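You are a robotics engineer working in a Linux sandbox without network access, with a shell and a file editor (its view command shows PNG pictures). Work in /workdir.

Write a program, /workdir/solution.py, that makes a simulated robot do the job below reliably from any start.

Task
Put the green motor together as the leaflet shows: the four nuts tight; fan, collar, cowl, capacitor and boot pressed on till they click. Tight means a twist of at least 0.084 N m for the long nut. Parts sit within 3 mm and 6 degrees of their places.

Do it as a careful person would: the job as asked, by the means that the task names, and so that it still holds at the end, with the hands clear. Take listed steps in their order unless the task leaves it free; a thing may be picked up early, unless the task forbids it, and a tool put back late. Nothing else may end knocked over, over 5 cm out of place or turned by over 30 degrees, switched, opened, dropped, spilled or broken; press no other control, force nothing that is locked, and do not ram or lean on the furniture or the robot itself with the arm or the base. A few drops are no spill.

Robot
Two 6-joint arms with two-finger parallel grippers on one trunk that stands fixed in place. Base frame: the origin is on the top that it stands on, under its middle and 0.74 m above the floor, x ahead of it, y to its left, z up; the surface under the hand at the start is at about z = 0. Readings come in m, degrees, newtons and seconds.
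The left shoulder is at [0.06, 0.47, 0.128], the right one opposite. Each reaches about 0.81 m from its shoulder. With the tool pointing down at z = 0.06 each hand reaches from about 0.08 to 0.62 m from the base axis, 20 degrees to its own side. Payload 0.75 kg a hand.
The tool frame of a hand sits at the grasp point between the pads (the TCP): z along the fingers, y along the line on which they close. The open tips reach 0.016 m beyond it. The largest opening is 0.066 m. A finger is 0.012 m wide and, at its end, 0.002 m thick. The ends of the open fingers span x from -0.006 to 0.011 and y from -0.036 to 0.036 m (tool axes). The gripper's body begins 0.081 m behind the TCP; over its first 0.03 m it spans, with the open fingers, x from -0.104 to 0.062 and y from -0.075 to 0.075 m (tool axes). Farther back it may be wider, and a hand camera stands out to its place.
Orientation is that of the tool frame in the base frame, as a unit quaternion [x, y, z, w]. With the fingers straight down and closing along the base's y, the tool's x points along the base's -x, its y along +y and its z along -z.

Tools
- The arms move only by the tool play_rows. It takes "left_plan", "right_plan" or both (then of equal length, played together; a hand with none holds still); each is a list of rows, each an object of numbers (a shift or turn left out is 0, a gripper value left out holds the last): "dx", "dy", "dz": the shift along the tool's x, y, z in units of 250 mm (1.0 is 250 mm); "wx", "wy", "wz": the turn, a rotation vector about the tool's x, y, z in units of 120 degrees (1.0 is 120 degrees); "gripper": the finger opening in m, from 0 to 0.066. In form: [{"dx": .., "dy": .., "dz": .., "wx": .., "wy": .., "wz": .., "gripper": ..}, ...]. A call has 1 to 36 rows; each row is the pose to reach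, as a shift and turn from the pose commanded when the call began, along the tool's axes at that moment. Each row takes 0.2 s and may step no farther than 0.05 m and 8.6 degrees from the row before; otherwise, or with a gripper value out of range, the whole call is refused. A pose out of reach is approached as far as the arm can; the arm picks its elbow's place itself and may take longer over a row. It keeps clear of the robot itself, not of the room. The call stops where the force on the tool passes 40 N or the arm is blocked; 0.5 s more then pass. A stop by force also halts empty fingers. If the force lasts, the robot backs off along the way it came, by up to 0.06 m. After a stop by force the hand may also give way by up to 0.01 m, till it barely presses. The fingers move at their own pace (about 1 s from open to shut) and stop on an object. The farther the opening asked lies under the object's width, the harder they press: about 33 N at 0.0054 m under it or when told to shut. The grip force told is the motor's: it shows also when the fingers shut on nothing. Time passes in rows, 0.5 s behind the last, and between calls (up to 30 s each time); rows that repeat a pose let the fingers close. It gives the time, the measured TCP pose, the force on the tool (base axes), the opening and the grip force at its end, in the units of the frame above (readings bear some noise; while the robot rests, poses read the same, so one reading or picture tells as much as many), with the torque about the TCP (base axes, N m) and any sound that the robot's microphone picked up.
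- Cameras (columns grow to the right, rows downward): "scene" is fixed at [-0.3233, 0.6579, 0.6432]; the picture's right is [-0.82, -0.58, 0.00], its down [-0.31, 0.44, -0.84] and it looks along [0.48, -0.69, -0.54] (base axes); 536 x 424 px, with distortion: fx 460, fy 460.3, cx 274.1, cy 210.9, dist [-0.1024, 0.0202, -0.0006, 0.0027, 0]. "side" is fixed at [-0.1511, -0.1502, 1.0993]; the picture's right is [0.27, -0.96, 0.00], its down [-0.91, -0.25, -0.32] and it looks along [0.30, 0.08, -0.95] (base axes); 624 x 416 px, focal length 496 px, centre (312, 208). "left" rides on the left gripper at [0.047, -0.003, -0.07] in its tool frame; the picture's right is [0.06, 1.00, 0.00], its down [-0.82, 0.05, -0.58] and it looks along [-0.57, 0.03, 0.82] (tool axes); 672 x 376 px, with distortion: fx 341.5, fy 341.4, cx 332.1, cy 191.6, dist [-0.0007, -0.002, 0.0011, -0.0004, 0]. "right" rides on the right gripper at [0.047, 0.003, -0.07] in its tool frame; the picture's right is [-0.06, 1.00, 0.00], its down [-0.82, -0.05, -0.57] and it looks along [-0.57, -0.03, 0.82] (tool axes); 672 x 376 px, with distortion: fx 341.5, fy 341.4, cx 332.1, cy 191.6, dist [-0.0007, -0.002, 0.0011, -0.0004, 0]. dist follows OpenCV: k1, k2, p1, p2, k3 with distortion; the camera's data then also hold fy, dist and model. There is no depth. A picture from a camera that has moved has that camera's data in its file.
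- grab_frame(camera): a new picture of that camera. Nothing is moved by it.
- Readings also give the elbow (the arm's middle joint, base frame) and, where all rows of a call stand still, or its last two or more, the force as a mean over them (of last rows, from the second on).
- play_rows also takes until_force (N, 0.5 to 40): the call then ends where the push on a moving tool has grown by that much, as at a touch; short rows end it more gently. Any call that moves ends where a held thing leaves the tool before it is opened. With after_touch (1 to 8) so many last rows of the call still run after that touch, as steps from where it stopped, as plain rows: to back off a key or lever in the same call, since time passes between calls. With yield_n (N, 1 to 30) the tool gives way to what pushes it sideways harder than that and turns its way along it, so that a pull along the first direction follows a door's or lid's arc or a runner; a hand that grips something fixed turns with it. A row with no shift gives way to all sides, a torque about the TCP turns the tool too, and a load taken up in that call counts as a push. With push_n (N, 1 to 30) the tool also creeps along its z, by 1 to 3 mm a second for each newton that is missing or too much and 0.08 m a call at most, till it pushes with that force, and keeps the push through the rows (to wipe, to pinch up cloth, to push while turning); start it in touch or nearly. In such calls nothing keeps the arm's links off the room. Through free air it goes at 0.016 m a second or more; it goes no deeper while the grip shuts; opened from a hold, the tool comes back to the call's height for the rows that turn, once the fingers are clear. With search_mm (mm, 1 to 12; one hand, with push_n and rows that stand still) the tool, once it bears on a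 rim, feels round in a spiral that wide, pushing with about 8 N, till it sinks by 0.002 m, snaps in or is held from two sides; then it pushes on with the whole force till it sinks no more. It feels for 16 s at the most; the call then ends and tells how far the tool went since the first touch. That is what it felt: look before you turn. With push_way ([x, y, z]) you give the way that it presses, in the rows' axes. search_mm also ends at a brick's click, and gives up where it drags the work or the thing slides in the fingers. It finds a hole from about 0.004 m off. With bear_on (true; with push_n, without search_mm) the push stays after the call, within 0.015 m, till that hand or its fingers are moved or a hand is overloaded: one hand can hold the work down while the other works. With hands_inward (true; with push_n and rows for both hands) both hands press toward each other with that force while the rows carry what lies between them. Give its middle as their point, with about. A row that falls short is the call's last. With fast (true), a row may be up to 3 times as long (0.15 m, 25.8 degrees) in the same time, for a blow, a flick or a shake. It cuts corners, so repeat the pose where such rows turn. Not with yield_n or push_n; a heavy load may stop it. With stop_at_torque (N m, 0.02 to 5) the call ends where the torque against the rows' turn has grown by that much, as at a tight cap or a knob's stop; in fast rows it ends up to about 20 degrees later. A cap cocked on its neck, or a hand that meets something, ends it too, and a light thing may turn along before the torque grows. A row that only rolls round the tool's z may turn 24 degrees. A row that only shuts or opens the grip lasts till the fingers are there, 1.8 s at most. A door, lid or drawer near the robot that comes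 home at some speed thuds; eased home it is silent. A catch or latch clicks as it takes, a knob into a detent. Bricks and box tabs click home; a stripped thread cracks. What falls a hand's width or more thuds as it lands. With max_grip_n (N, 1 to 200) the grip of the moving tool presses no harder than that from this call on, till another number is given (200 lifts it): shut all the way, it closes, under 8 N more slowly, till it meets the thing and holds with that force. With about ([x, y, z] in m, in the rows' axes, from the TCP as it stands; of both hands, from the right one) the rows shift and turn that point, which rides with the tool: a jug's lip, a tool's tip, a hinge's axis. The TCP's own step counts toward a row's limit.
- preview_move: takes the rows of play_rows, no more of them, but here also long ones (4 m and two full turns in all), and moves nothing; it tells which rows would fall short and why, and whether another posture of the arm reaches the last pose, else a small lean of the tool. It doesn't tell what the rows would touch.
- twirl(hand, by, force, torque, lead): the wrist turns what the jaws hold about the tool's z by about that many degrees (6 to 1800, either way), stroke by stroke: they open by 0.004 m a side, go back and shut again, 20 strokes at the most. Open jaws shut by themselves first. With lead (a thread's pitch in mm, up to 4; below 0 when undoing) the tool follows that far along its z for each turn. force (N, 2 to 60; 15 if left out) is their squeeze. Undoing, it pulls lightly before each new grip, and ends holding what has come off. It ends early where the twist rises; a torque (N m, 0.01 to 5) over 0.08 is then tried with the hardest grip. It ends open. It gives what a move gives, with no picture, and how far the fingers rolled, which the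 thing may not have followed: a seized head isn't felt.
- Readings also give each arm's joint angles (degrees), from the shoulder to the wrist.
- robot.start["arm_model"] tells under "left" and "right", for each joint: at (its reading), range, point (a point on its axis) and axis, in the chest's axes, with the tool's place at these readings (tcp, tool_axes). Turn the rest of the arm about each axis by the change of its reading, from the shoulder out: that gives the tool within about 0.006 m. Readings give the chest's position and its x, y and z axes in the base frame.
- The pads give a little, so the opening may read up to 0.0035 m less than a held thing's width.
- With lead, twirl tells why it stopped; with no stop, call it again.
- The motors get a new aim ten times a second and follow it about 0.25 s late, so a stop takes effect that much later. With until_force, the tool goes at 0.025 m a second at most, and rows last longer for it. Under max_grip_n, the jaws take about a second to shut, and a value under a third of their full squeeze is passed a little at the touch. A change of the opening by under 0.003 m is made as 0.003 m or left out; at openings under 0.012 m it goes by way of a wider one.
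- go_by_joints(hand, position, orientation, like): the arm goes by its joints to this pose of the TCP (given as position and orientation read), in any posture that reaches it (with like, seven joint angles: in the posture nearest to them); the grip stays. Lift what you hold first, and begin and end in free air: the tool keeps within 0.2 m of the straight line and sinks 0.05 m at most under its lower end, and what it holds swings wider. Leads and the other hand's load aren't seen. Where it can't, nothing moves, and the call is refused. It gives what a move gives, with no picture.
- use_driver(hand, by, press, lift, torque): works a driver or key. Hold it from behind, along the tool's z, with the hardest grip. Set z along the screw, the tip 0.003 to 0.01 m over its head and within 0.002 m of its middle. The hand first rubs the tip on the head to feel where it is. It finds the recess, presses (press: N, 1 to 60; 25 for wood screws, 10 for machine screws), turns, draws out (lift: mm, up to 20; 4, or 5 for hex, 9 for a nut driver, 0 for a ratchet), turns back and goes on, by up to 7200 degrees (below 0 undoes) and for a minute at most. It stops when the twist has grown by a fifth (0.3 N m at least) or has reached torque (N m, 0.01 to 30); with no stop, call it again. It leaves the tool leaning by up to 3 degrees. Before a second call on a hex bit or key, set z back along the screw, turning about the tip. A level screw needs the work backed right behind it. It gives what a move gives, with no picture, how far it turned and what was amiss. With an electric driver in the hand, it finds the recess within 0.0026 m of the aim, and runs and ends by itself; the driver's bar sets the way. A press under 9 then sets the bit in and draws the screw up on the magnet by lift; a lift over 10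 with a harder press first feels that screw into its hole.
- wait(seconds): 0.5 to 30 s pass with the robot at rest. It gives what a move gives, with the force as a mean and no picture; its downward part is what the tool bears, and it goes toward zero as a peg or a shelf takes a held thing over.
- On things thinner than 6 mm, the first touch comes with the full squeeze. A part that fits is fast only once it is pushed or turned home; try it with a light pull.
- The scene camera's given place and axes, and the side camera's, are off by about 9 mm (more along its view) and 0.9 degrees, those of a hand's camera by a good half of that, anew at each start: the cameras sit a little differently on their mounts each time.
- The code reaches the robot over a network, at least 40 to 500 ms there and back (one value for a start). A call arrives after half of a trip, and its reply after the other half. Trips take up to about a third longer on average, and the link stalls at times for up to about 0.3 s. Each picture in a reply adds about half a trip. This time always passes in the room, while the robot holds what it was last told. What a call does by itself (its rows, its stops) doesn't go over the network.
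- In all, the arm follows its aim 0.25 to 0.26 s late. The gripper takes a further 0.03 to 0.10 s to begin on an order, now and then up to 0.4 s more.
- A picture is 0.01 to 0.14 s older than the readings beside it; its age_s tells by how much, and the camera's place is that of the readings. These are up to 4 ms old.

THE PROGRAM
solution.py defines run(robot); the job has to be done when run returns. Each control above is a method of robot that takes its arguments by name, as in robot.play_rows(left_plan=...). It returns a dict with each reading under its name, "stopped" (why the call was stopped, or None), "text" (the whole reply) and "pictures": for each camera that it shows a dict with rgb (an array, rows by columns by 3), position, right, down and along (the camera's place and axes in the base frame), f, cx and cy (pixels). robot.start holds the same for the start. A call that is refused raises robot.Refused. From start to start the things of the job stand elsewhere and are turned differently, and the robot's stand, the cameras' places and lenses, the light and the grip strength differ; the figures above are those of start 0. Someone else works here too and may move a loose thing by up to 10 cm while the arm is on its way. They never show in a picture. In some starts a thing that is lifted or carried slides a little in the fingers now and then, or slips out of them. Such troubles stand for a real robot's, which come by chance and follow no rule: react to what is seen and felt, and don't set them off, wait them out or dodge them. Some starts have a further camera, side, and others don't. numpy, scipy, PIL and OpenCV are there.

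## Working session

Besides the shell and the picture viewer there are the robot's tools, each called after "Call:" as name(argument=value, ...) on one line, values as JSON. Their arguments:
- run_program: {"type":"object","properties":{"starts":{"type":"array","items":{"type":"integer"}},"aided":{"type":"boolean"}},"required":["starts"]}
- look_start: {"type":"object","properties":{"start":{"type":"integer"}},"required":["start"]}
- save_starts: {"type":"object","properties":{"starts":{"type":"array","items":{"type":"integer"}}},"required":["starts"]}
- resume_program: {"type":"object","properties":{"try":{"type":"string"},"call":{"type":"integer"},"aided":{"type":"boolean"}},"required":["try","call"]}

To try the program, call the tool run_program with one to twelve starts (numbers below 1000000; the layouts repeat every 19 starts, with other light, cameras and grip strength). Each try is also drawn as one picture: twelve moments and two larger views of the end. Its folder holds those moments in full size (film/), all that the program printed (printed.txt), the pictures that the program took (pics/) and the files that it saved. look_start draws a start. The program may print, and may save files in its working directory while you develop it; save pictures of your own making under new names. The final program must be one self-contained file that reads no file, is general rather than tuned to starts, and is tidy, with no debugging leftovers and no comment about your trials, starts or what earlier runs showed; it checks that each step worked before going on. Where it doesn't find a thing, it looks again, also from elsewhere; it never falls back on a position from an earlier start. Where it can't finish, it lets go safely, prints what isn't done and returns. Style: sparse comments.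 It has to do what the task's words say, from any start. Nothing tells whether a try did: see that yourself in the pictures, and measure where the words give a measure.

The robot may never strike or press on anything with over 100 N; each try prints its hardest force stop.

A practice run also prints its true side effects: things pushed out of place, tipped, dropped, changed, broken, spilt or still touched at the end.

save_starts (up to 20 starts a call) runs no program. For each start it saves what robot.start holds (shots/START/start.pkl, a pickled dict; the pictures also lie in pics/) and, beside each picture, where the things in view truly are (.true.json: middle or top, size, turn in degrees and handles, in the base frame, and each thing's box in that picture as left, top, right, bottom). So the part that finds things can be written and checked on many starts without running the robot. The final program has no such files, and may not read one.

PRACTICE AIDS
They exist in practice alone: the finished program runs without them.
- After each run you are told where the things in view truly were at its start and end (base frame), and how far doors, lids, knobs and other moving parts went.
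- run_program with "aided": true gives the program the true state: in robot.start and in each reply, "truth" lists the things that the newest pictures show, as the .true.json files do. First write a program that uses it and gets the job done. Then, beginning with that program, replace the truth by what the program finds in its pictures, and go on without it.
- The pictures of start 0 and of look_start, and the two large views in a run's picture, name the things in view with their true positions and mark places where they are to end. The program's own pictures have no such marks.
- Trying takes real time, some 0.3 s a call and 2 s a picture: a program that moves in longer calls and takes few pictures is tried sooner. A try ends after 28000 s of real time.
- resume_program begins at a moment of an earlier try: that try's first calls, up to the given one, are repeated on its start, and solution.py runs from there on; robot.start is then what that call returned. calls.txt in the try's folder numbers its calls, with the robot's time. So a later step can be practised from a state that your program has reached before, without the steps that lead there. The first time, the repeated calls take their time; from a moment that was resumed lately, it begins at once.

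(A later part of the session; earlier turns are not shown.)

```bash
cd /workdir; ls; wc -l src/*.py; ls runs | tail -3; cat src/a_base.py src/f_arm.py
```

```text
__pycache__
data
dev
pics
runs
shots
solution.py
src
start0
v
   177 src/a_base.py
   178 src/b_shapes.py
   150 src/c_parts.py
   261 src/d_view.py
   288 src/e_world.py
   298 src/f_arm.py
   327 src/g_scene.py
   295 src/h_hand.py
   378 src/i_job.py
    85 src/z_dev.py
  2437 total
022_start35
022_start36
022_start37
"""Puts the green motor together with two arms and their hand cameras.

Lengths are in mm and angles in degrees; poses are 4 x 4 matrices in the base frame.
"""
import copy
import heapq
import itertools
from contextlib import contextmanager, suppress
from functools import lru_cache

import cv2
import numpy as np
from scipy.spatial import ConvexHull, cKDTree
from scipy.spatial.transform import Rotation

cv2.setNumThreads(1)
norm = np.linalg.norm
UP = np.array([0.0, 0.0, 1.0])
SIDES = ("left", "right")


class Trouble(Exception):
    """A step that could not be done."""


# ---------------------------------------------------------------- geometry

def unit(v):
    v = np.asarray(v, float)
    return v / np.maximum(norm(v, axis=-1, keepdims=True), 1e-12)


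def turn(vector):
    return cv2.Rodrigues(np.radians(np.asarray(vector, float)))[0]


def turn_of(matrix):
    return np.degrees(Rotation.from_matrix(matrix).as_rotvec())


def rx(angle):
    c, s = np.cos(np.radians(angle)), np.sin(np.radians(angle))
    return np.array([[1, 0, 0], [0, c, -s], [0, s, c]])


def ry(angle):
    c, s = np.cos(np.radians(angle)), np.sin(np.radians(angle))
    return np.array([[c, 0, s], [0, 1, 0], [-s, 0, c]])


def rz(angle):
    c, s = np.cos(np.radians(angle)), np.sin(np.radians(angle))
    return np.array([[c, -s, 0], [s, c, 0], [0, 0, 1]])


def pose(place=(0, 0, 0), axes=None):
    matrix = np.eye(4)
    matrix[:3, 3] = place
    if axes is not None:
        matrix[:3, :3] = axes
    return matrix


def inverse(matrix):
    return pose(-matrix[:3, :3].T @ matrix[:3, 3], matrix[:3, :3].T)


def carry(matrix, points):
    return np.asarray(points, float) @ matrix[:3, :3].T + matrix[:3, 3]


def shifted(matrix, by):
    return pose(matrix[:3, 3] + by, matrix[:3, :3])


def nudged(matrix, step):
    """The pose after a shift and a turn, both in its own axes."""
    return matrix @ pose(step[:3], turn(step[3:]))


def step_between(start, end):
    relative = inverse(start) @ end
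    return np.r_[relative[:3, 3], turn_of(relative[:3, :3])]


def cross_matrix(v):
    return np.array([[0, -v[2], v[1]], [v[2], 0, -v[0]], [-v[1], v[0], 0]])


def transfer(matrix):
    """Maps a small step in a frame's axes to the same motion in its parent's axes."""
    axes = matrix[:3, :3]
    out = np.zeros((6, 6))
    out[:3, :3] = out[3:, 3:] = axes
    out[:3, 3:] = np.radians(cross_matrix(matrix[:3, 3]) @ axes)
    return out


def heading(v):
    return np.degrees(np.arctan2(v[1], v[0]))


def wrap(angle, period=360.0):
    return (angle + period / 2) % period - period / 2


def lean_of(matrix):
    return np.degrees(np.arccos(np.clip(matrix[2, 2], -1, 1)))


def around(radius, angles, z=0.0):
    a = np.radians(np.asarray(angles, float))
    return np.stack([radius * np.cos(a), radius * np.sin(a), z + 0 * a], -1)


# ---------------------------------------------------------------- kinematics

UPPER_ARM = np.array([59.55, 0.0, 300.0])
FOREARM = 300.0
HAND = 199.7
LIMITS = np.array([[-175, 175], [-104, 70], [2, 178], [-175, 175], [-105, 126], [-175, 175.0]])
TOOL_AXES = np.array([[0.0, 0, 1], [0, 1, 0], [-1, 0, 0]])
DOWN = np.diag([-1.0, 1.0, -1.0])


class Chain:
    """The joints of one arm."""

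    def __init__(self, shoulder, mirrored):
        self.shoulder = np.asarray(shoulder, float)
        self.sign = -1.0 if mirrored else 1.0

    def frames(self, q):
        m = self.sign
        waist = rz(m * q[0])
        elbow = self.shoulder + waist @ ry(q[1]) @ UPPER_ARM
        forearm = waist @ ry(q[1] + q[2] - 90)
        wrist = elbow + FOREARM * forearm[:, 0]
        hand = forearm @ rx(m * q[3]) @ ry(q[4])
        tool = pose(wrist + HAND * hand[:, 0], hand @ rx(m * q[5]) @ TOOL_AXES)
        points = np.array([self.shoulder, self.shoulder, elbow, wrist, wrist, wrist])
        axes = np.array([m * UP, waist[:, 1], waist[:, 1], m * forearm[:, 0], hand[:, 1], m * hand[:, 0]])
        return tool, points, axes

    def tool(self, q):
        return self.frames(q)[0]

    def jacobian(self, q):
        """Shift and turn of the tool, in base axes, for one degree of each joint."""
        tool, points, axes = self.frames(q)
        return np.hstack([np.radians(np.cross(axes, tool[:3, 3] - points)), axes]).T

    def moments(self, q, load=0.0):
        """What gravity asks of each joint, in N m, with that many kg in the hand."""
        tool, points, axes = self.frames(q)
        out = np.zeros(6)
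        for mass, place, count in ((0.9, points[2], 2), (1.1, points[3], 3), (0.5 + load, tool[:3, 3], 6)):
            lever = place - points[:count]
            out[:count] += 9.81e-3 * mass * (lever[:, 0] * axes[:count, 1] - lever[:, 1] * axes[:count, 0])
        return out

    def joints(self, tool):
        """Elbow-up joint angles for a pose; beyond its reach the arm is just stretched."""
        wrist = tool[:3, 3] - HAND * tool[:3, 2] - self.shoulder
        upper = norm(UPPER_ARM)
        span = np.clip(norm(wrist), 20.0, upper + FOREARM - 1e-6)
        rise = np.degrees(np.arctan2(wrist[2], norm(wrist[:2])))
        a = np.degrees(np.arccos((upper ** 2 + span ** 2 - FOREARM ** 2) / (2 * upper * span)))
        b = np.degrees(np.arccos((FOREARM ** 2 + span ** 2 - upper ** 2) / (2 * FOREARM * span)))
        waist = heading(wrist)
        lift = 90 - rise - a - heading(UPPER_ARM[[2, 0]])
        rest = (rz(waist) @ ry(b - rise)).T @ tool[:3, :3] @ TOOL_AXES.T
        bend = np.degrees(np.arccos(np.clip(rest[0, 0], -1, 1)))
        twist = heading([-rest[2, 0], rest[1, 0]])
        roll = heading([rest[0, 2], rest[0, 1]])
        m = self.sign
        return np.array([m * waist, lift, b - rise - lift + 90, m * twist, bend, m * roll])


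# ---------------------------------------------------------------- moving

PLAY = np.array([0.29, 0.18, 0.5, 0.2, 0.22, 0.27])
PLAY_UNDER_LOAD = np.array([0, 0.06, 0, 0, 0, 0])
SAG = np.array([0, 0.12, 0.12, 0.4, 0.4, 0])
GIVE = np.array([0.2, 0.2, 0.2, 0.4, 0.4, 0])
SCATTER = 0.1
OPEN = 66.0
LEAST_ELBOW = 27.0


class Arm(Linkage):
    """Drives an arm to true poses, allowing for the sag and the friction of its joints."""

    def __init__(self, robot, side, estimate):
        super().__init__(side, robot.start, estimate)
        self.robot = robot
        self.command = None
        self.way = np.ones(6)
        self.bias = {-1: np.zeros(6), 1: np.zeros(6)}
        self.held = self.seen = None
        self.reply, self.clicks, self.slipped, self.failures = robot.start, 0, False, []

    @property
    def grip(self):
        """The pose of the held part in the tool's frame."""
        return self.mount @ self.seen

    @property
    def burden(self):
        return self.held and (self.held.kind, self.grip)

    def take(self, reply):
        self.reply = self.listen(reply)
        self.read(reply)
        return reply

    def listen(self, reply):
        sounds = str(reply.get("heard"))
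        self.clicks += sounds.count("snap") + sounds.count("click") - sounds.count("pop")
        return reply

    def lag(self, q, way):
        moments = self.chain.moments(q, self.load)
        return (SAG * moments - way * (PLAY + PLAY_UNDER_LOAD * np.abs(moments))
                + (1 + way) / 2 * self.bias[1] + (1 - way) / 2 * self.bias[-1])

    def reach(self, tool):
        """The joints for a pose, or None if they would be out of range."""
        q = self.chain.joints(tool)
        return q if (np.abs(q - LIMITS.mean(1)) < np.ptp(LIMITS, axis=1) / 2 - 6).all() and q[2] > LEAST_ELBOW else None

    def sync(self):
        """Gives the arm a known command near where it stands."""
        q = self.q - self.lag(self.q, np.zeros(6))
        q[2] = max(q[2], 16)
        tool = self.chain.tool(q)
        try:
            self.take(self.robot.go_by_joints(hand=self.side, position=(tool[:3, 3] / 1000).tolist(),
                                              orientation=Rotation.from_matrix(tool[:3, :3]).as_quat().tolist()))
            self.command = q
        except self.robot.Refused:
            self.command = self.q - self.lag(self.q, np.zeros(6))

    def rows(self, commands, grip=None):
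        start, rows = self.chain.tool(self.command), []
        for q, width in zip(commands, np.broadcast_to(np.array(grip, object), len(commands))):
            step = step_between(start, self.chain.tool(q)) / np.repeat([250, 120], 3)
            rows.append(dict(zip(("dx", "dy", "dz", "wx", "wy", "wz"), map(float, step))))
            if width is not None:
                rows[-1]["gripper"] = float(np.clip(width, 0, OPEN)) / 1000
        return rows

    def send(self, commands, grip=None, **options):
        """Plays joint commands; tells whether the arm went through all of them."""
        for first in range(0, len(commands), 36):
            batch = commands[first:first + 36]
            reply = self.take(self.robot.play_rows(**{self.side + "_plan": self.rows(batch, grip)}, **options))
            self.command = batch[-1].copy()
            stopped = reply["stopped"] or any("out of reach" in key for key in reply)
            if stopped:
                note("stopped", self.side, reply["stopped"], [reply[k] for k in reply if "out of reach" in k])  # dev
                self.command = self.q.copy()
            if self.held and (self.width < self.held.kind.width - 5 or self.held.kind.base is SEAL and "left the tool" in str(stopped)):
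                self.slipped = True
                raise Trouble("the %s has slipped out of the fingers" % self.held.kind.name)
            if stopped:
                return False
        return True

    def follow(self, path, grip=None, free=True, relax=False):
        """Goes through true joint angles. In free air it relaxes idle joints and learns how far the others trail."""
        here, commands, moved = self.q.copy(), [], np.zeros(6, bool)
        command = here - self.lag(here, np.zeros(6)) if free or relax else self.command
        for joints in path:
            goal = joints - self.deviation(joints - self.errors[:6])
            going = np.abs(goal - here) > 0.04
            self.way = np.where(going, np.sign(goal - here), self.way)
            command = np.where(going, goal - self.lag(goal, self.way), command)
            command[2] = max(command[2], 14)
            here, moved = np.where(going, goal, here), moved | going
            commands.append(command)
        if not self.send(commands, grip):
            self.sync()
            raise Trouble("the %s hand was stopped on its way" % self.side)
        if free:
            error = np.clip(self.q - here, -0.6, 0.6) * moved
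            for way in (-1, 1):
                self.bias[way] += error * np.where(self.way == way, 0.35, 0.1)

    def line(self, goal, step=8.0, start=None):
        """Joints along a straight line to a pose."""
        start = self.tool if start is None else start
        move = step_between(start, goal)
        count = int(max(norm(move[:3]) / step, norm(move[3:]) / 5)) + 1
        return [self.chain.joints(nudged(start, move * k / count)) for k in range(1, count + 1)]

    def glide(self, goal, step=8.0, start=None, free=True):
        self.follow(self.line(goal, step, start), free=free)

    def point_slopes(self, point):
        """Shift of a point that rides with the tool, and the tool's turn, for one degree of each joint."""
        slopes = self.chain.jacobian(self.joints)
        slopes[:3] += np.radians(np.cross(slopes[3:].T, self.tool[:3, :3] @ point)).T
        return slopes

    def settle(self, goal, point, within, gap=0.0, tries=8):
        """Corrects till a point that rides with the tool lies at its goal, or where a plunge of gap leads there.

        Each joint that moves stops a little at random, so as few are used as will do.
        within holds the tolerances across, upward, in lean and in turn.
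        """
        for attempt in range(tries + 1):
            slopes, tool = self.point_slopes(point), self.tool
            miss = np.r_[carry(goal, point) - carry(tool, point), turn_of(goal[:3, :3] @ tool[:3, :3].T)]
            weigh = np.eye(6)
            if gap:
                weigh[[0, 1, 3, 4], 2] = -slopes[[0, 1, 3, 4], 1] / slopes[2, 1]
                miss += gap * slopes[:, 1] / slopes[2, 1]
            note("settle", attempt, weigh @ miss)  # dev
            weigh /= np.repeat(within, (2, 1, 2, 1))[:, None]
            slopes, miss = weigh @ slopes, weigh @ miss
            if attempt == tries or max(norm(miss[:2]), abs(miss[2]), norm(miss[3:5]), abs(miss[5])) < 1:
                return
            options = []
            for use in map(np.array, list(itertools.product((0, 1), repeat=6))[1:]):
                change = np.linalg.solve((slopes * use).T @ (slopes * use) + 0.05 * np.eye(6), use * (slopes.T @ miss))
                options.append((((SCATTER * slopes * use) ** 2).sum() + ((slopes @ change - miss) ** 2).sum(), tuple(change)))
            self.follow([self.joints + min(options)[1]])

    def plunge(self, point, depth):
        """Lowers a point by the shoulder alone, which keeps its aim."""
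        change = np.eye(6)[1] * depth / -self.point_slopes(point)[2, 1]
        shares = np.linspace(0, 1, int(abs(depth) / 2) + 2)
        self.follow([self.joints + change * share for share in shares], free=False, relax=True)

    def wiggle(self, radius):
        """Circles the hand by its wrist while the rest of the arm keeps pressing."""
        middle = self.command.copy()
        swing = [np.r_[0, 0, 0, around(radius, angle)[:2], 0] for angle in range(0, 420, 30)]
        self.send([middle + step for step in swing] + [middle])

    def push(self, point, force):
        """Presses straight down at a point, each joint wound up by its share of the force."""
        twists = -force * np.degrees(self.point_slopes(point)[2]) / 1000
        command = self.q - self.lag(self.q, np.clip(twists, -1, 1)) + GIVE * twists
        return self.send(list(np.linspace(self.command, command, 5)[1:]) + [command] * 2)

    def rolls(self, angle, pace=23.9):
        """Commands that turn the hand clockwise by that angle."""
        goal = self.command + np.eye(6)[5] * self.chain.sign * angle
        return list(np.linspace(self.command, goal, int(abs(angle) / pace) + 2)[1:])

    def clears_body(self, tool):
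        """Asks the robot whether a low pose near the arm's own base or the mast is allowed."""
        place, shoulder = tool[:3, 3] * [1, 1, 0], self.chain.shoulder * [1, 1, 0]
        by_mast = norm(place) < 170 or place[0] < 40 and place[1] * shoulder[1] < 0
        if tool[2, 3] > 120 or not by_mast and norm(place - shoulder) > 280:
            return True
        inward = unit(-place if by_mast else shoulder - place)
        path = [self.chain.joints(shifted(tool, by)) for by in (170 * UP, 7 * (inward - UP))]
        rows = self.rows([q - self.deviation(q) for q in path])
        return "fall short" not in self.robot.preview_move(**{self.side + "_plan": rows})["text"]

    def open_to(self, width, squeeze=200):
        self.send([self.command], grip=width, max_grip_n=squeeze)

    def pinch(self, width):
        """Closes on a soft thing just so far that it is this wide, with the fingertips free of the bench."""
        aim = width - 0.4
        for left in range(7, -1, -1):
            self.open_to(aim)
            note("pinch", aim, self.width, self.reply[self.side + "_finger_force"])  # dev
            rubs = self.width > width - 0.25 and self.reply[self.side + "_finger_force"] > 2.1
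            if abs(self.width - width) < 0.25 and not rubs or not left:
                break
            aim += 0.7 * (width - self.width) * (not rubs)
            self.open_to(width + 5)
            if rubs:
                self.plunge((PAD, 0, TIP), -1.0)

    def picture(self):
        view = View(self.listen(self.robot.grab_frame(camera=self.side))["pictures"][self.side])
        view.arm, view.q = self, self.q
        self.aim(view)
        return view

    def aim(self, view):
        view.camera = self.camera
        view.screens = [(fingers(round(self.width)), inverse(self.mount))]
        if self.held:
            view.screens.append((self.held.kind.solids, self.seen))

    def paced(self, path, speed=28.0):
        """Picks rows along a fine path so that the arm starts and stops gently."""
        tools = [self.chain.tool(q) for q in path]
        steps = [step_between(a, b) for a, b in zip(tools, tools[1:])]
        gone = np.r_[0, np.cumsum([max(norm(s[:3]) / speed, norm(s[3:]) / 6.5, 1e-6) for s in steps])]
        count = int(gone[-1]) + 3
        rate = np.minimum(np.minimum(np.arange(1, count + 1), np.arange(count, 0, -1)) / 3, 1)
        marks = np.cumsum(rate) / rate.sum() * gone[-1]
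        return list(np.array([np.interp(marks, gone, column) for column in np.array(path).T]).T)


class Room:
    """What the hands must keep clear of, as points with a margin each."""
    FIXED = np.vstack([cloud(MAST, 10), cloud(PEDESTALS, 14)])

    def __init__(self, world, skip=()):
        things = [t for t in world.present() if t not in skip]
        groups = [(self.FIXED, 4.0)] + [(carry(t.pose, t.kind.cloud), 15.0 if t.kind is LEAFLET else 0.0) for t in things]
        self.points = np.vstack([points for points, _ in groups]).astype(np.float32)
        self.margins = np.concatenate([np.full(len(points), margin) for points, margin in groups])

    def clearance(self, tool, width, load=None, most=30.0):
        """The least gap round the hand; load is the kind and the in-hand pose of what it carries."""
        local = (self.points - np.float32(tool[:3, 3])) @ np.float32(tool[:3, :3])
        x, y, z = local.T
        near = (np.abs(x + 20) < 135) & (np.abs(y) < 125) & (np.abs(z + 50) < 220)
        local, margins, gap = local[near], self.margins[near], most
        x, y, z = local.T
        for block in fingers(round(width)) + BODY:
            low, high = block.corners.min(0) - gap - 15, block.corners.max(0) + gap + 15
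            close = (x > low[0]) & (x < high[0]) & (y > low[1]) & (y < high[1]) & (z > low[2]) & (z < high[2])
            if close.any():
                gap = min(gap, (block.distance(local[close]) - margins[close]).min())
        gap = min(gap, 3 * carry(tool, np.vstack([block.corners for block in BODY]))[:, 2].min())
        if load and len(local):
            kind, grip = load
            own = carry(inverse(grip), local)
            outside = np.maximum(norm(own[:, :2], axis=1) - kind.radius, np.abs(own[:, 2] - kind.height / 2) - kind.height / 2)
            gap = min(gap, (outside - margins).min())
        return gap

    def route(self, arm, goal, width):
        """Stretches of joint angles that lead to a pose without touching anything, or None."""
        load, ends = arm.burden, [arm.tool, goal]
        slack = [self.clearance(tool, width, load) for tool in ends]

        def bottom(tool):
            return carry(tool, carry(arm.grip, arm.held.kind.cloud) if load else [(0, 0, TIP)])[:, 2].min()

        floor = min(20.0, *(bottom(end) - 4 for end in ends))

        def safe(path, margin):
            for i in np.argsort(np.arange(len(path)) * 0.618 % 1):
                tool = arm.chain.tool(path[i])
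                need = min(margin, *(gap - 1.5 + margin / 120 * norm((tool - end)[:3, 3]) for gap, end in zip(slack, ends)))
                if path[i][2] < 13 or path[i][4] > LIMITS[4, 1] - 4:
                    return False
                if bottom(tool) < floor or self.clearance(tool, width, load, margin + 1) < need:
                    return False
            return True

        @lru_cache(None)
        def leg(end, level, inward, margin):
            """The way between an end and a raised pose nearer to the shoulder, if it is free."""
            way = unit((arm.chain.shoulder - ends[end][:3, 3]) * [1, 1, 0])
            if norm((arm.chain.shoulder - ends[end][:3, 3])[:2]) - inward < 120 * bool(inward):
                return None
            top = shifted(ends[end], max(level - ends[end][2, 3], 0) * UP + inward * way)
            while arm.chain.joints(top)[2] < LEAST_ELBOW - 2:
                top = shifted(top, 5 * way)
            path = [arm.chain.joints(ends[end])] + arm.line(top, 10, ends[end])
            return path if safe(path, margin) else None

        levels = min(end[2, 3] for end in ends) + np.array([0, 30, 60, 90, 120, 150, 190, 230, 270])
        options = itertools.product(levels[levels < 380], *[(0, 70, 140, 210)] * 2, (18, 10, 5))
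        for level, a, b, margin in sorted(options, key=lambda o: o[0] + 0.6 * (o[1] + o[2]) - 40 * o[3]):
            out, back = leg(0, level, a, margin), leg(1, level, b, margin)
            if out and back:
                across = list(np.linspace(out[-1], back[-1], int(np.abs(back[-1] - out[-1]).max() / 1.5) + 2))
                if safe(across, margin):
                    note("route", level, a, b, margin, slack)  # dev
                    return [path for path in (out, across, back[::-1]) if np.abs(path[-1] - path[0]).max() > 0.3]
        return None
```

```bash
cd /workdir; cat src/g_scene.py
```

```text
# ---------------------------------------------------------------- looking about

LOOSE = (BLOCK, ROTOR, SHIELD, COWL, FAN, BOOT, CAPACITOR, BEARING, SLINGER, SEAL, COLLAR, SPACER, NUT)


def pointing(yaw, tilt):
    """Tool axes with the camera's view along yaw and the fingers tilted that way."""
    return rz(yaw) @ ry(-tilt) @ DOWN


class Bench:
    """Both arms and what they know of the bench."""

    def __init__(self, robot):
        self.robot = robot
        self.world = World()
        self.arms = [Arm(robot, side, self.world.filter) for side in SIDES]
        self.left, self.right = self.arms
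        self.housing = self.cup = None
        self.lens = {}
        for kind in LOOSE + (NUT,) * 3:
            self.world.add(kind, pose(), "lost")

    def outward(self, arm, point):
        return heading(point[:2] - arm.chain.shoulder[:2])

    def station(self, arm, bearing, radius, level, tilt=0.0, roll=0.0):
        """A pose by its bearing from the shoulder, counted from straight ahead toward the other arm."""
        yaw = bearing * arm.chain.sign
        return pose(arm.chain.shoulder * [1, 1, 0] + around(radius, yaw, level), pointing(yaw + roll, tilt))

    def park(self, arm):
        home = self.station(arm, 35, 230, 280)
        if norm((arm.tool - home)[:3, 3]) > 30:
            self.travel(arm, home)

    def travel(self, arm, goal, grip=None, skip=()):
        """Takes a hand to a pose round whatever is in the way."""
        other = self.arms[arm is self.left]
        if norm((other.tool - goal)[:3, 3]) < 380 and not other.held:
            self.park(other)
        stretches = Room(self.world, skip).route(arm, goal, max(arm.width, grip or 0))
        if stretches is None:
            raise Trouble("no free way for the %s hand" % arm.side)
        rows = [row for stretch in stretches for row in arm.paced(stretch, 20 if arm.load > 0.3 else 28)]
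        arm.follow(rows or [arm.chain.joints(goal)], grip)

    def look(self, arm, discover=True):
        view = arm.picture()
        view.gripped = arm.held and self.feel(view)
        self.study(view, discover)
        return view

    def feel(self, view):
        """Fits the held part in a picture, also where it has slid or swung; tells whether it was found."""
        arm, best = view.arm, None
        kind, view.screens = arm.held.kind, view.screens[:1]
        others = self.world.in_front(view, kind, arm.seen)
        pivot = inverse(arm.grip) @ pose((kind.pad, 0, TIP - 4))

        def spread_of(slip, slide, swing):
            own = variances(slip, 0.4, slip, 0.5, swing, min(swing, 5))
            return transfer(pivot) @ own @ transfer(pivot).T + variances(0, 0, slide, 0, 0, 0)

        for k, (slip, slide, swing) in enumerate(((0.5, 0.4, 1), (1.2, 3, 4), (3.5, 4, 14), (2, 3, 8), (1, 1.5, 3))):
            fit = locate(view, kind, best.place if k > 2 else arm.seen, spread_of(slip, slide, swing), others)
            note("feel", kind.name, slip, fit.score, fit.paint, step_between(arm.grip, arm.mount @ fit.place))  # dev
            if best is None or fit.score > best.score + (0.08 if k < 3 else 0.04):
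                best = fit
            if best.score > 0.72:
                break
        for swing in (25, -25, 50, -50, 75, -75) * (best.score < 0.5 or kind is ROTOR.lying):
            fit = locate(view, kind, arm.seen @ pivot @ pose(axes=ry(swing)) @ inverse(pivot), spread_of(2, 3, 10), others)
            note("swing", swing, fit.score)  # dev
            if fit.score > max(best.score, 0.55):
                best = fit
        note_fit(view, arm.held, best)  # dev
        if best.score > 0.42:
            arm.seen = best.place
        arm.aim(view)
        return best.score > 0.42

    def study(self, view, discover=True):
        """Brings everything that a picture shows up to date."""
        world = self.world
        view.clutter = world.shapes(view, world.present())
        distance = lambda thing: norm(thing.middle - view.camera[:3, 3])
        for thing in sorted(world.present(), key=lambda t: distance(t) / t.kind.size):
            kind, middle = thing.kind, carry(inverse(view.camera), thing.middle)
            size = kind.size * view.focal[0] / distance(thing)
            if kind is LEAFLET or thing in view.fits or middle[2] < 20 or size < 9 or not view.inside(view.project(middle), -size):
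                continue
            fit = world.match(view, thing)
            loose, shown = thing.state == "loose", fit.count > 20 and (fit.share > 0.25 or fit.count > 50)
            good = shown and fit.score > 0.55 and fit.merit > loose * (0.9 if thing.missed else 0.72)
            if good and world.accept(view, thing, fit):
                view.fits[thing], thing.missed = fit, False
                sight = lambda eye: unit(eye - thing.middle)
                if thing.glimpse is None or fit.merit > 0.9 and size > 13 and sight(thing.glimpse) @ sight(view.camera[:3, 3]) < 0.96:
                    thing.glimpse, thing.last = None, thing.middle
            elif loose and fit.share > 0.8 and size > 13:
                world.miss(thing)
            if loose and shown and fit.merit < 0.95:
                view.doubts[thing] = fit.merit
            note_fit(view, thing, fit)  # dev
        if discover:
            self.find_more(view)
        note_view(self, view)  # dev

    @contextmanager
    def recall(self, view):
        """Puts an earlier picture where the arm is now known to have stood."""
        arm, now = view.arm, view.arm.q
        arm.stand(view.q)
        arm.aim(view)
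        yield view
        arm.stand(now)

    def find_more(self, view):
        world = self.world
        (block,), (rotor,) = world.of(BLOCK), world.of(ROTOR)
        for fit in world.discover(view, STAND)[:1] if rotor.missed else ():
            world.put(block, BLOCK, upright(view.camera @ fit.place))
            world.accept(view, block, fit)
            world.put(rotor, ROTOR, shifted(block.pose, ROTOR_IN_BLOCK * UP), variances(2, 2, 0.3, 1, 1, 0.1))
            note("found stand", block.pose[:2, 3], fit.score, fit.paint)  # dev
        for kind in filter(self.lacking, LOOSE):
            fallen = kind.lying and any(t.missed and t.last is not None for t in world.of(kind))
            stances = [kind] * (kind not in (BLOCK, ROTOR) or not rotor.missed) + [kind.lying] * bool(fallen)
            found = [(fit, stance) for stance in stances for fit in world.discover(view, stance)]
            for fit, stance in sorted(found, key=lambda pair: -pair[0].merit):
                self.enter(view, stance, fit)

    def enter(self, view, kind, fit):
        """Books a fit as a part that is lacking, also in place of another that suits the picture less."""
        world, place = self.world, view.camera @ fit.place
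        place = upright(place, world.ground(place[:3, 3]) * (kind.size < 35))
        gap = lambda thing: norm((thing.pose - place)[:2, 3])
        beaten = [t for t, merit in view.doubts.items() if gap(t) < 0.3 * (kind.width + t.kind.width) and merit < fit.merit - 0.12]
        taken = Room(world, beaten + [t for t in world.things if t.missed]).points - place[:3, 3]
        mistakes = sum(other is kind and norm(carry(place, kind.middle) - spot) < 8 for other, spot in world.decoys)
        if fit.merit < 0.8 + 0.15 * mistakes or norm(taken[np.abs(taken[:, 2] - 10) < 8, :2], axis=1).min() < 0.3 * kind.width + 2:
            return
        for thing in beaten:
            note("beaten", thing.kind.name, view.doubts[thing])  # dev
            thing.state, thing.missed = "lost", True
        for thing in sorted((t for t in world.of(kind) if t.missed), key=lambda t: 20 if t.last is None else norm(t.last - place[:3, 3]))[:1]:
            note("found", kind.name, "lying" * (kind is not kind.base), place[:3, 3], heading(place[:, 0]), fit.score, fit.paint)  # dev
            world.put(thing, kind, place, glimpse=view.camera[:3, 3])
            view.doubts.pop(thing, None)
            if fit.merit < 0.95:
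                view.doubts[thing] = fit.merit
            if world.accept(view, thing, fit):
                view.fits[thing] = fit

    def calibrate(self, arm):
        """Learns the errors of an arm from its fingers and from views of the housing."""
        world, views, mounted = self.world, [], 0
        for bearing, radius, level in ((77, 300, 270), (60, 300, 290), (92, 300, 290), (75, 220, 330), (75, 370, 290)):
            self.travel(arm, self.station(arm, bearing, radius, level, 5), OPEN)
            view = self.lens[arm.side] = arm.picture()
            if not mounted:
                arm.mount = inverse(arm.chain.tool(arm.q)) @ view.told
                mounted += world.calibrate_mount(view)
                arm.aim(view)
            fit = next((f for f in world.discover(view, HOUSING) if f.score > 0.66), None) if not self.housing else None
            if fit:
                place = upright(view.camera @ fit.place)
                place = place @ pose(axes=rz(-90 * round(heading(place[:, 0]) / 90)))
                self.housing = world.add(HOUSING, place, "fixed", variances(30, 30, 0.1, 0.05, 0.05, 10))
                fit = world.match(view, self.housing)
            elif self.housing:
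                fit = max((world.match(view, self.housing, variances([spread] * 3, [spread / 10] * 3))
                           for spread in (0, 3, 8)), key=lambda f: f.score)
            note("first look", arm.side, mounted, fit and fit.score)  # dev
            if mounted and fit and fit.score > 0.66 and world.accept(view, self.housing, fit):
                break
        else:
            raise Trouble("the housing was not found")
        centre = self.housing.pose[:3, 3]
        yaw = self.outward(arm, centre)
        for back, level, roll, tilt in ((75, 225, 0, 0), (45, 215, 45, 10), (45, 215, -45, 10), (125, 220, 0, 20)):
            self.travel(arm, pose(centre - around(back, yaw + roll) + level * UP, pointing(yaw + roll, tilt)))
            views.append(self.look(arm, discover=False))
        return views

    def find_cup(self, views):
        spots = [self.housing.pose @ pose(around(CUP_RADIUS, angle)) for angle in range(0, 360, 90)]
        merits = np.zeros(4)
        for view in views:
            for i, spot in enumerate(spots):
                place = inverse(view.camera) @ spot
                fit = locate(view, CUP, place, variances(0.7, 0.7, 0.7, 0.3, 0.3, 0.3), self.world.in_front(view, CUP, place))
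                merits[i] += fit.count * (fit.score - 0.5)
        note("cup", merits)  # dev
        if merits.max() < 10:
            raise Trouble("the capacitor's cup was not found")
        self.cup = self.world.add(CUP, spots[merits.argmax()], "fixed")
        self.world.filter.reset(self.cup, variances(0.4, 0.4, 0.3, 0.05, 0.05, 0.05), self.housing)

    def find_leaflet(self, views):
        """Places the leaflet where its border has paper inside and something darker outside."""
        share = np.linspace(-1, 1, 9)
        border = np.array([(210 * s, 0) for s in share[1:-1]] * 2 + [(210 * w, 130 + 110 * s) for w in (-1, 1) for s in share])
        inward = np.array([(0, 1)] * 14 + [(1, 0)] * 9 + [(-1, 0)] * 9)
        board = np.array([(0, 1, 0), unit((135, 0, 265))])

        def pixels(view, poses, own):
            flat = (own[:, 0] + 1j * own[:, 1]) * np.exp(1j * np.radians(poses[:, 2:])) + poses[:, :1] + 1j * poses[:, 1:2]
            seen = carry(inverse(view.camera), np.dstack([flat.real, flat.imag, own[:, 2] + 0 * flat.real]))
            return np.where(seen[..., 2:] > 30, view.project(seen), -9).astype(np.float32)

        def merit(poses, depth):
            total = np.zeros(len(poses))
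            for view in views:
                light = ramp(view.tones[2] * (view.tones[1] < 0.3), 1.1, 1.3)
                layers = np.float32(np.dstack([light, ~view.cover(view.screens, 4)]))
                for batch in np.array_split(np.arange(len(poses)), 12):
                    inner, outer = (cv2.remap(layers, pixels(view, poses[batch], (border + by * inward) @ board), None,
                                              cv2.INTER_NEAREST) for by in (depth, -depth))
                    total[batch] += ((inner - outer)[..., 0] * (inner * outer)[..., 1]).sum(1)
            return total

        poses = np.mgrid[220:520:10.0, -220:221:12.0, -24:25:4.0].reshape(3, -1).T
        best = poses[merit(poses, 11).argmax()]
        poses = best + np.mgrid[-16:17:2.0, -18:19:3.0, -5:5.1:1.0].reshape(3, -1).T
        merits = merit(poses, 4)
        x, y, yaw = poses[merits.argmax()]
        note("leaflet", x, y, yaw, merits.max())  # dev
        if merits.max() > 10:
            self.world.add(LEAFLET, pose((x, y, 0), rz(yaw)), "fixed")

    def survey(self):
        for arm in self.arms:
            arm.sync()
        for arm in self.arms:
            home = arm.chain.joints(self.station(arm, 35, 230, 280))
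            arm.follow(arm.paced(np.linspace(arm.joints, home, 30)), OPEN)
        views = []
        for arm in (self.right, self.left):
            views += self.calibrate(arm)
            self.park(arm)
        for view in views:
            view.camera = view.arm.chain.tool(view.q + view.arm.deviation(view.q)) @ view.arm.mount
        self.find_cup(views)
        self.find_leaflet(views)
        for view in views:
            with self.recall(view):
                self.study(view)
        self.seek(LOOSE, views)

    def watch(self, point, count=3, distances=(60, 110)):
        """Gives pictures of a point, each from another side."""
        used = []
        for _ in range(count):
            room, options = Room(self.world), []
            for arm, yaw, back in itertools.product(self.arms, range(0, 360, 20), distances):
                axes = pointing(yaw, 5)
                tool = pose(point - axes @ (-back / 1.6, 0, back), axes)
                if not arm.held and arm.reach(tool) is not None and room.clearance(tool, OPEN) > 12:
                    camera = tool @ arm.mount
                    hidden_share = screened([(t.kind.solids, inverse(camera) @ t.pose) for t in self.world.present()],
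                                            carry(inverse(camera), point + around(14, range(0, 360, 45), 3))).mean()
                    novelty = min([abs(wrap(yaw - other)) for other in used] + [70])
                    options.append((norm((tool - arm.tool)[:3, 3]) / 5 + back / 3 + 100 * hidden_share - 2 * novelty, yaw, arm, tool))
            if not options:
                return
            _, yaw, arm, tool = min(options, key=lambda option: option[0])
            used.append(yaw)
            self.travel(arm, tool, OPEN)
            yield self.look(arm)

    def confirm(self, thing):
        """Takes a closer look at a thing that has been seen only once."""
        for _ in self.watch(thing.middle, 2, (100, 140)):
            if thing.glimpse is None or thing.missed:
                return
        self.world.miss(thing)

    def lacking(self, kind):
        return any(thing.missed for thing in self.world.of(kind))

    def coverage(self, view, spots):
        """How well a picture would show a small thing at each of these spots."""
        seen = carry(inverse(view.camera), spots)
        pixels = view.project(seen)
        shown = view.inside(pixels, 20) & (seen[:, 2] > 50)
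        mask = view.cover(view.screens + self.world.shapes(view, [t for t in self.world.present() if t.kind.height > 20]), 12)
        shown[shown] = ~mask[tuple(pixels[shown].astype(int).T[::-1])]
        return shown * ramp(norm(seen, axis=1), 460, 300) * ramp((view.camera[2, 3]) / norm(seen, axis=1), 0.55, 0.8)

    def seek(self, kinds, views=(), most=16):
        """Looks at what has been seen least of the bench till all things of these kinds are found."""
        spots = np.mgrid[-130:445:12.0, -528:529:12.0, 8:9].reshape(3, -1).T
        unseen = np.where(cKDTree(Room.FIXED).query(spots)[0] > 15, 1.0, 0.0)
        for view in views:
            unseen *= 1 - 0.85 * self.coverage(view, spots)
        for _ in range(most):
            wanted = [kind for kind in kinds if self.lacking(kind)]
            if not wanted:
                return True
            likely = np.where((np.abs(spots[:, 1]) < 420) & (spots[:, 0] < 390), 1.0, 0.2)
            for thing in self.world.things:
                if thing.kind.base in wanted and thing.missed and thing.last is not None:
                    away = norm((spots - thing.last)[:, :2], axis=1)
                    likely += 20 * np.exp(-(away / 110) ** 4) + 4 * np.exp(-(away / 220) ** 2)
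            options, room = [], Room(self.world)
            for arm in [arm for arm in self.arms if not arm.held]:
                view = copy.copy(self.lens[arm.side])
                view.screens = [(fingers(OPEN), inverse(arm.mount))]
                for bearing, radius, roll in itertools.product(range(-5, 135, 15), range(140, 540, 65), (-60, 0, 60)):
                    tool = self.station(arm, bearing, radius, 215 + 45 * self.lacking(ROTOR), -10, roll)
                    if arm.reach(tool) is not None and norm(tool - arm.tool) > 15 and room.clearance(tool, OPEN) > 22:
                        view.camera = tool @ arm.mount
                        gain = (likely * unseen * self.coverage(view, spots)).sum()
                        options.append((gain / (1 + norm((tool - arm.tool)[:3, 3]) / 900), arm, tool))
            _, arm, tool = max(options, key=lambda option: option[0])
            note("seek", [k.name for k in wanted], arm.side, tool[:3, 3], _)  # dev
            self.travel(arm, tool, OPEN)
            unseen *= 1 - 0.85 * self.coverage(self.look(arm), spots)
        return False


def upright(place, level=0.0):
    return pose((*place[:2, 3], level), rz(heading(place[:, 0])))
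```

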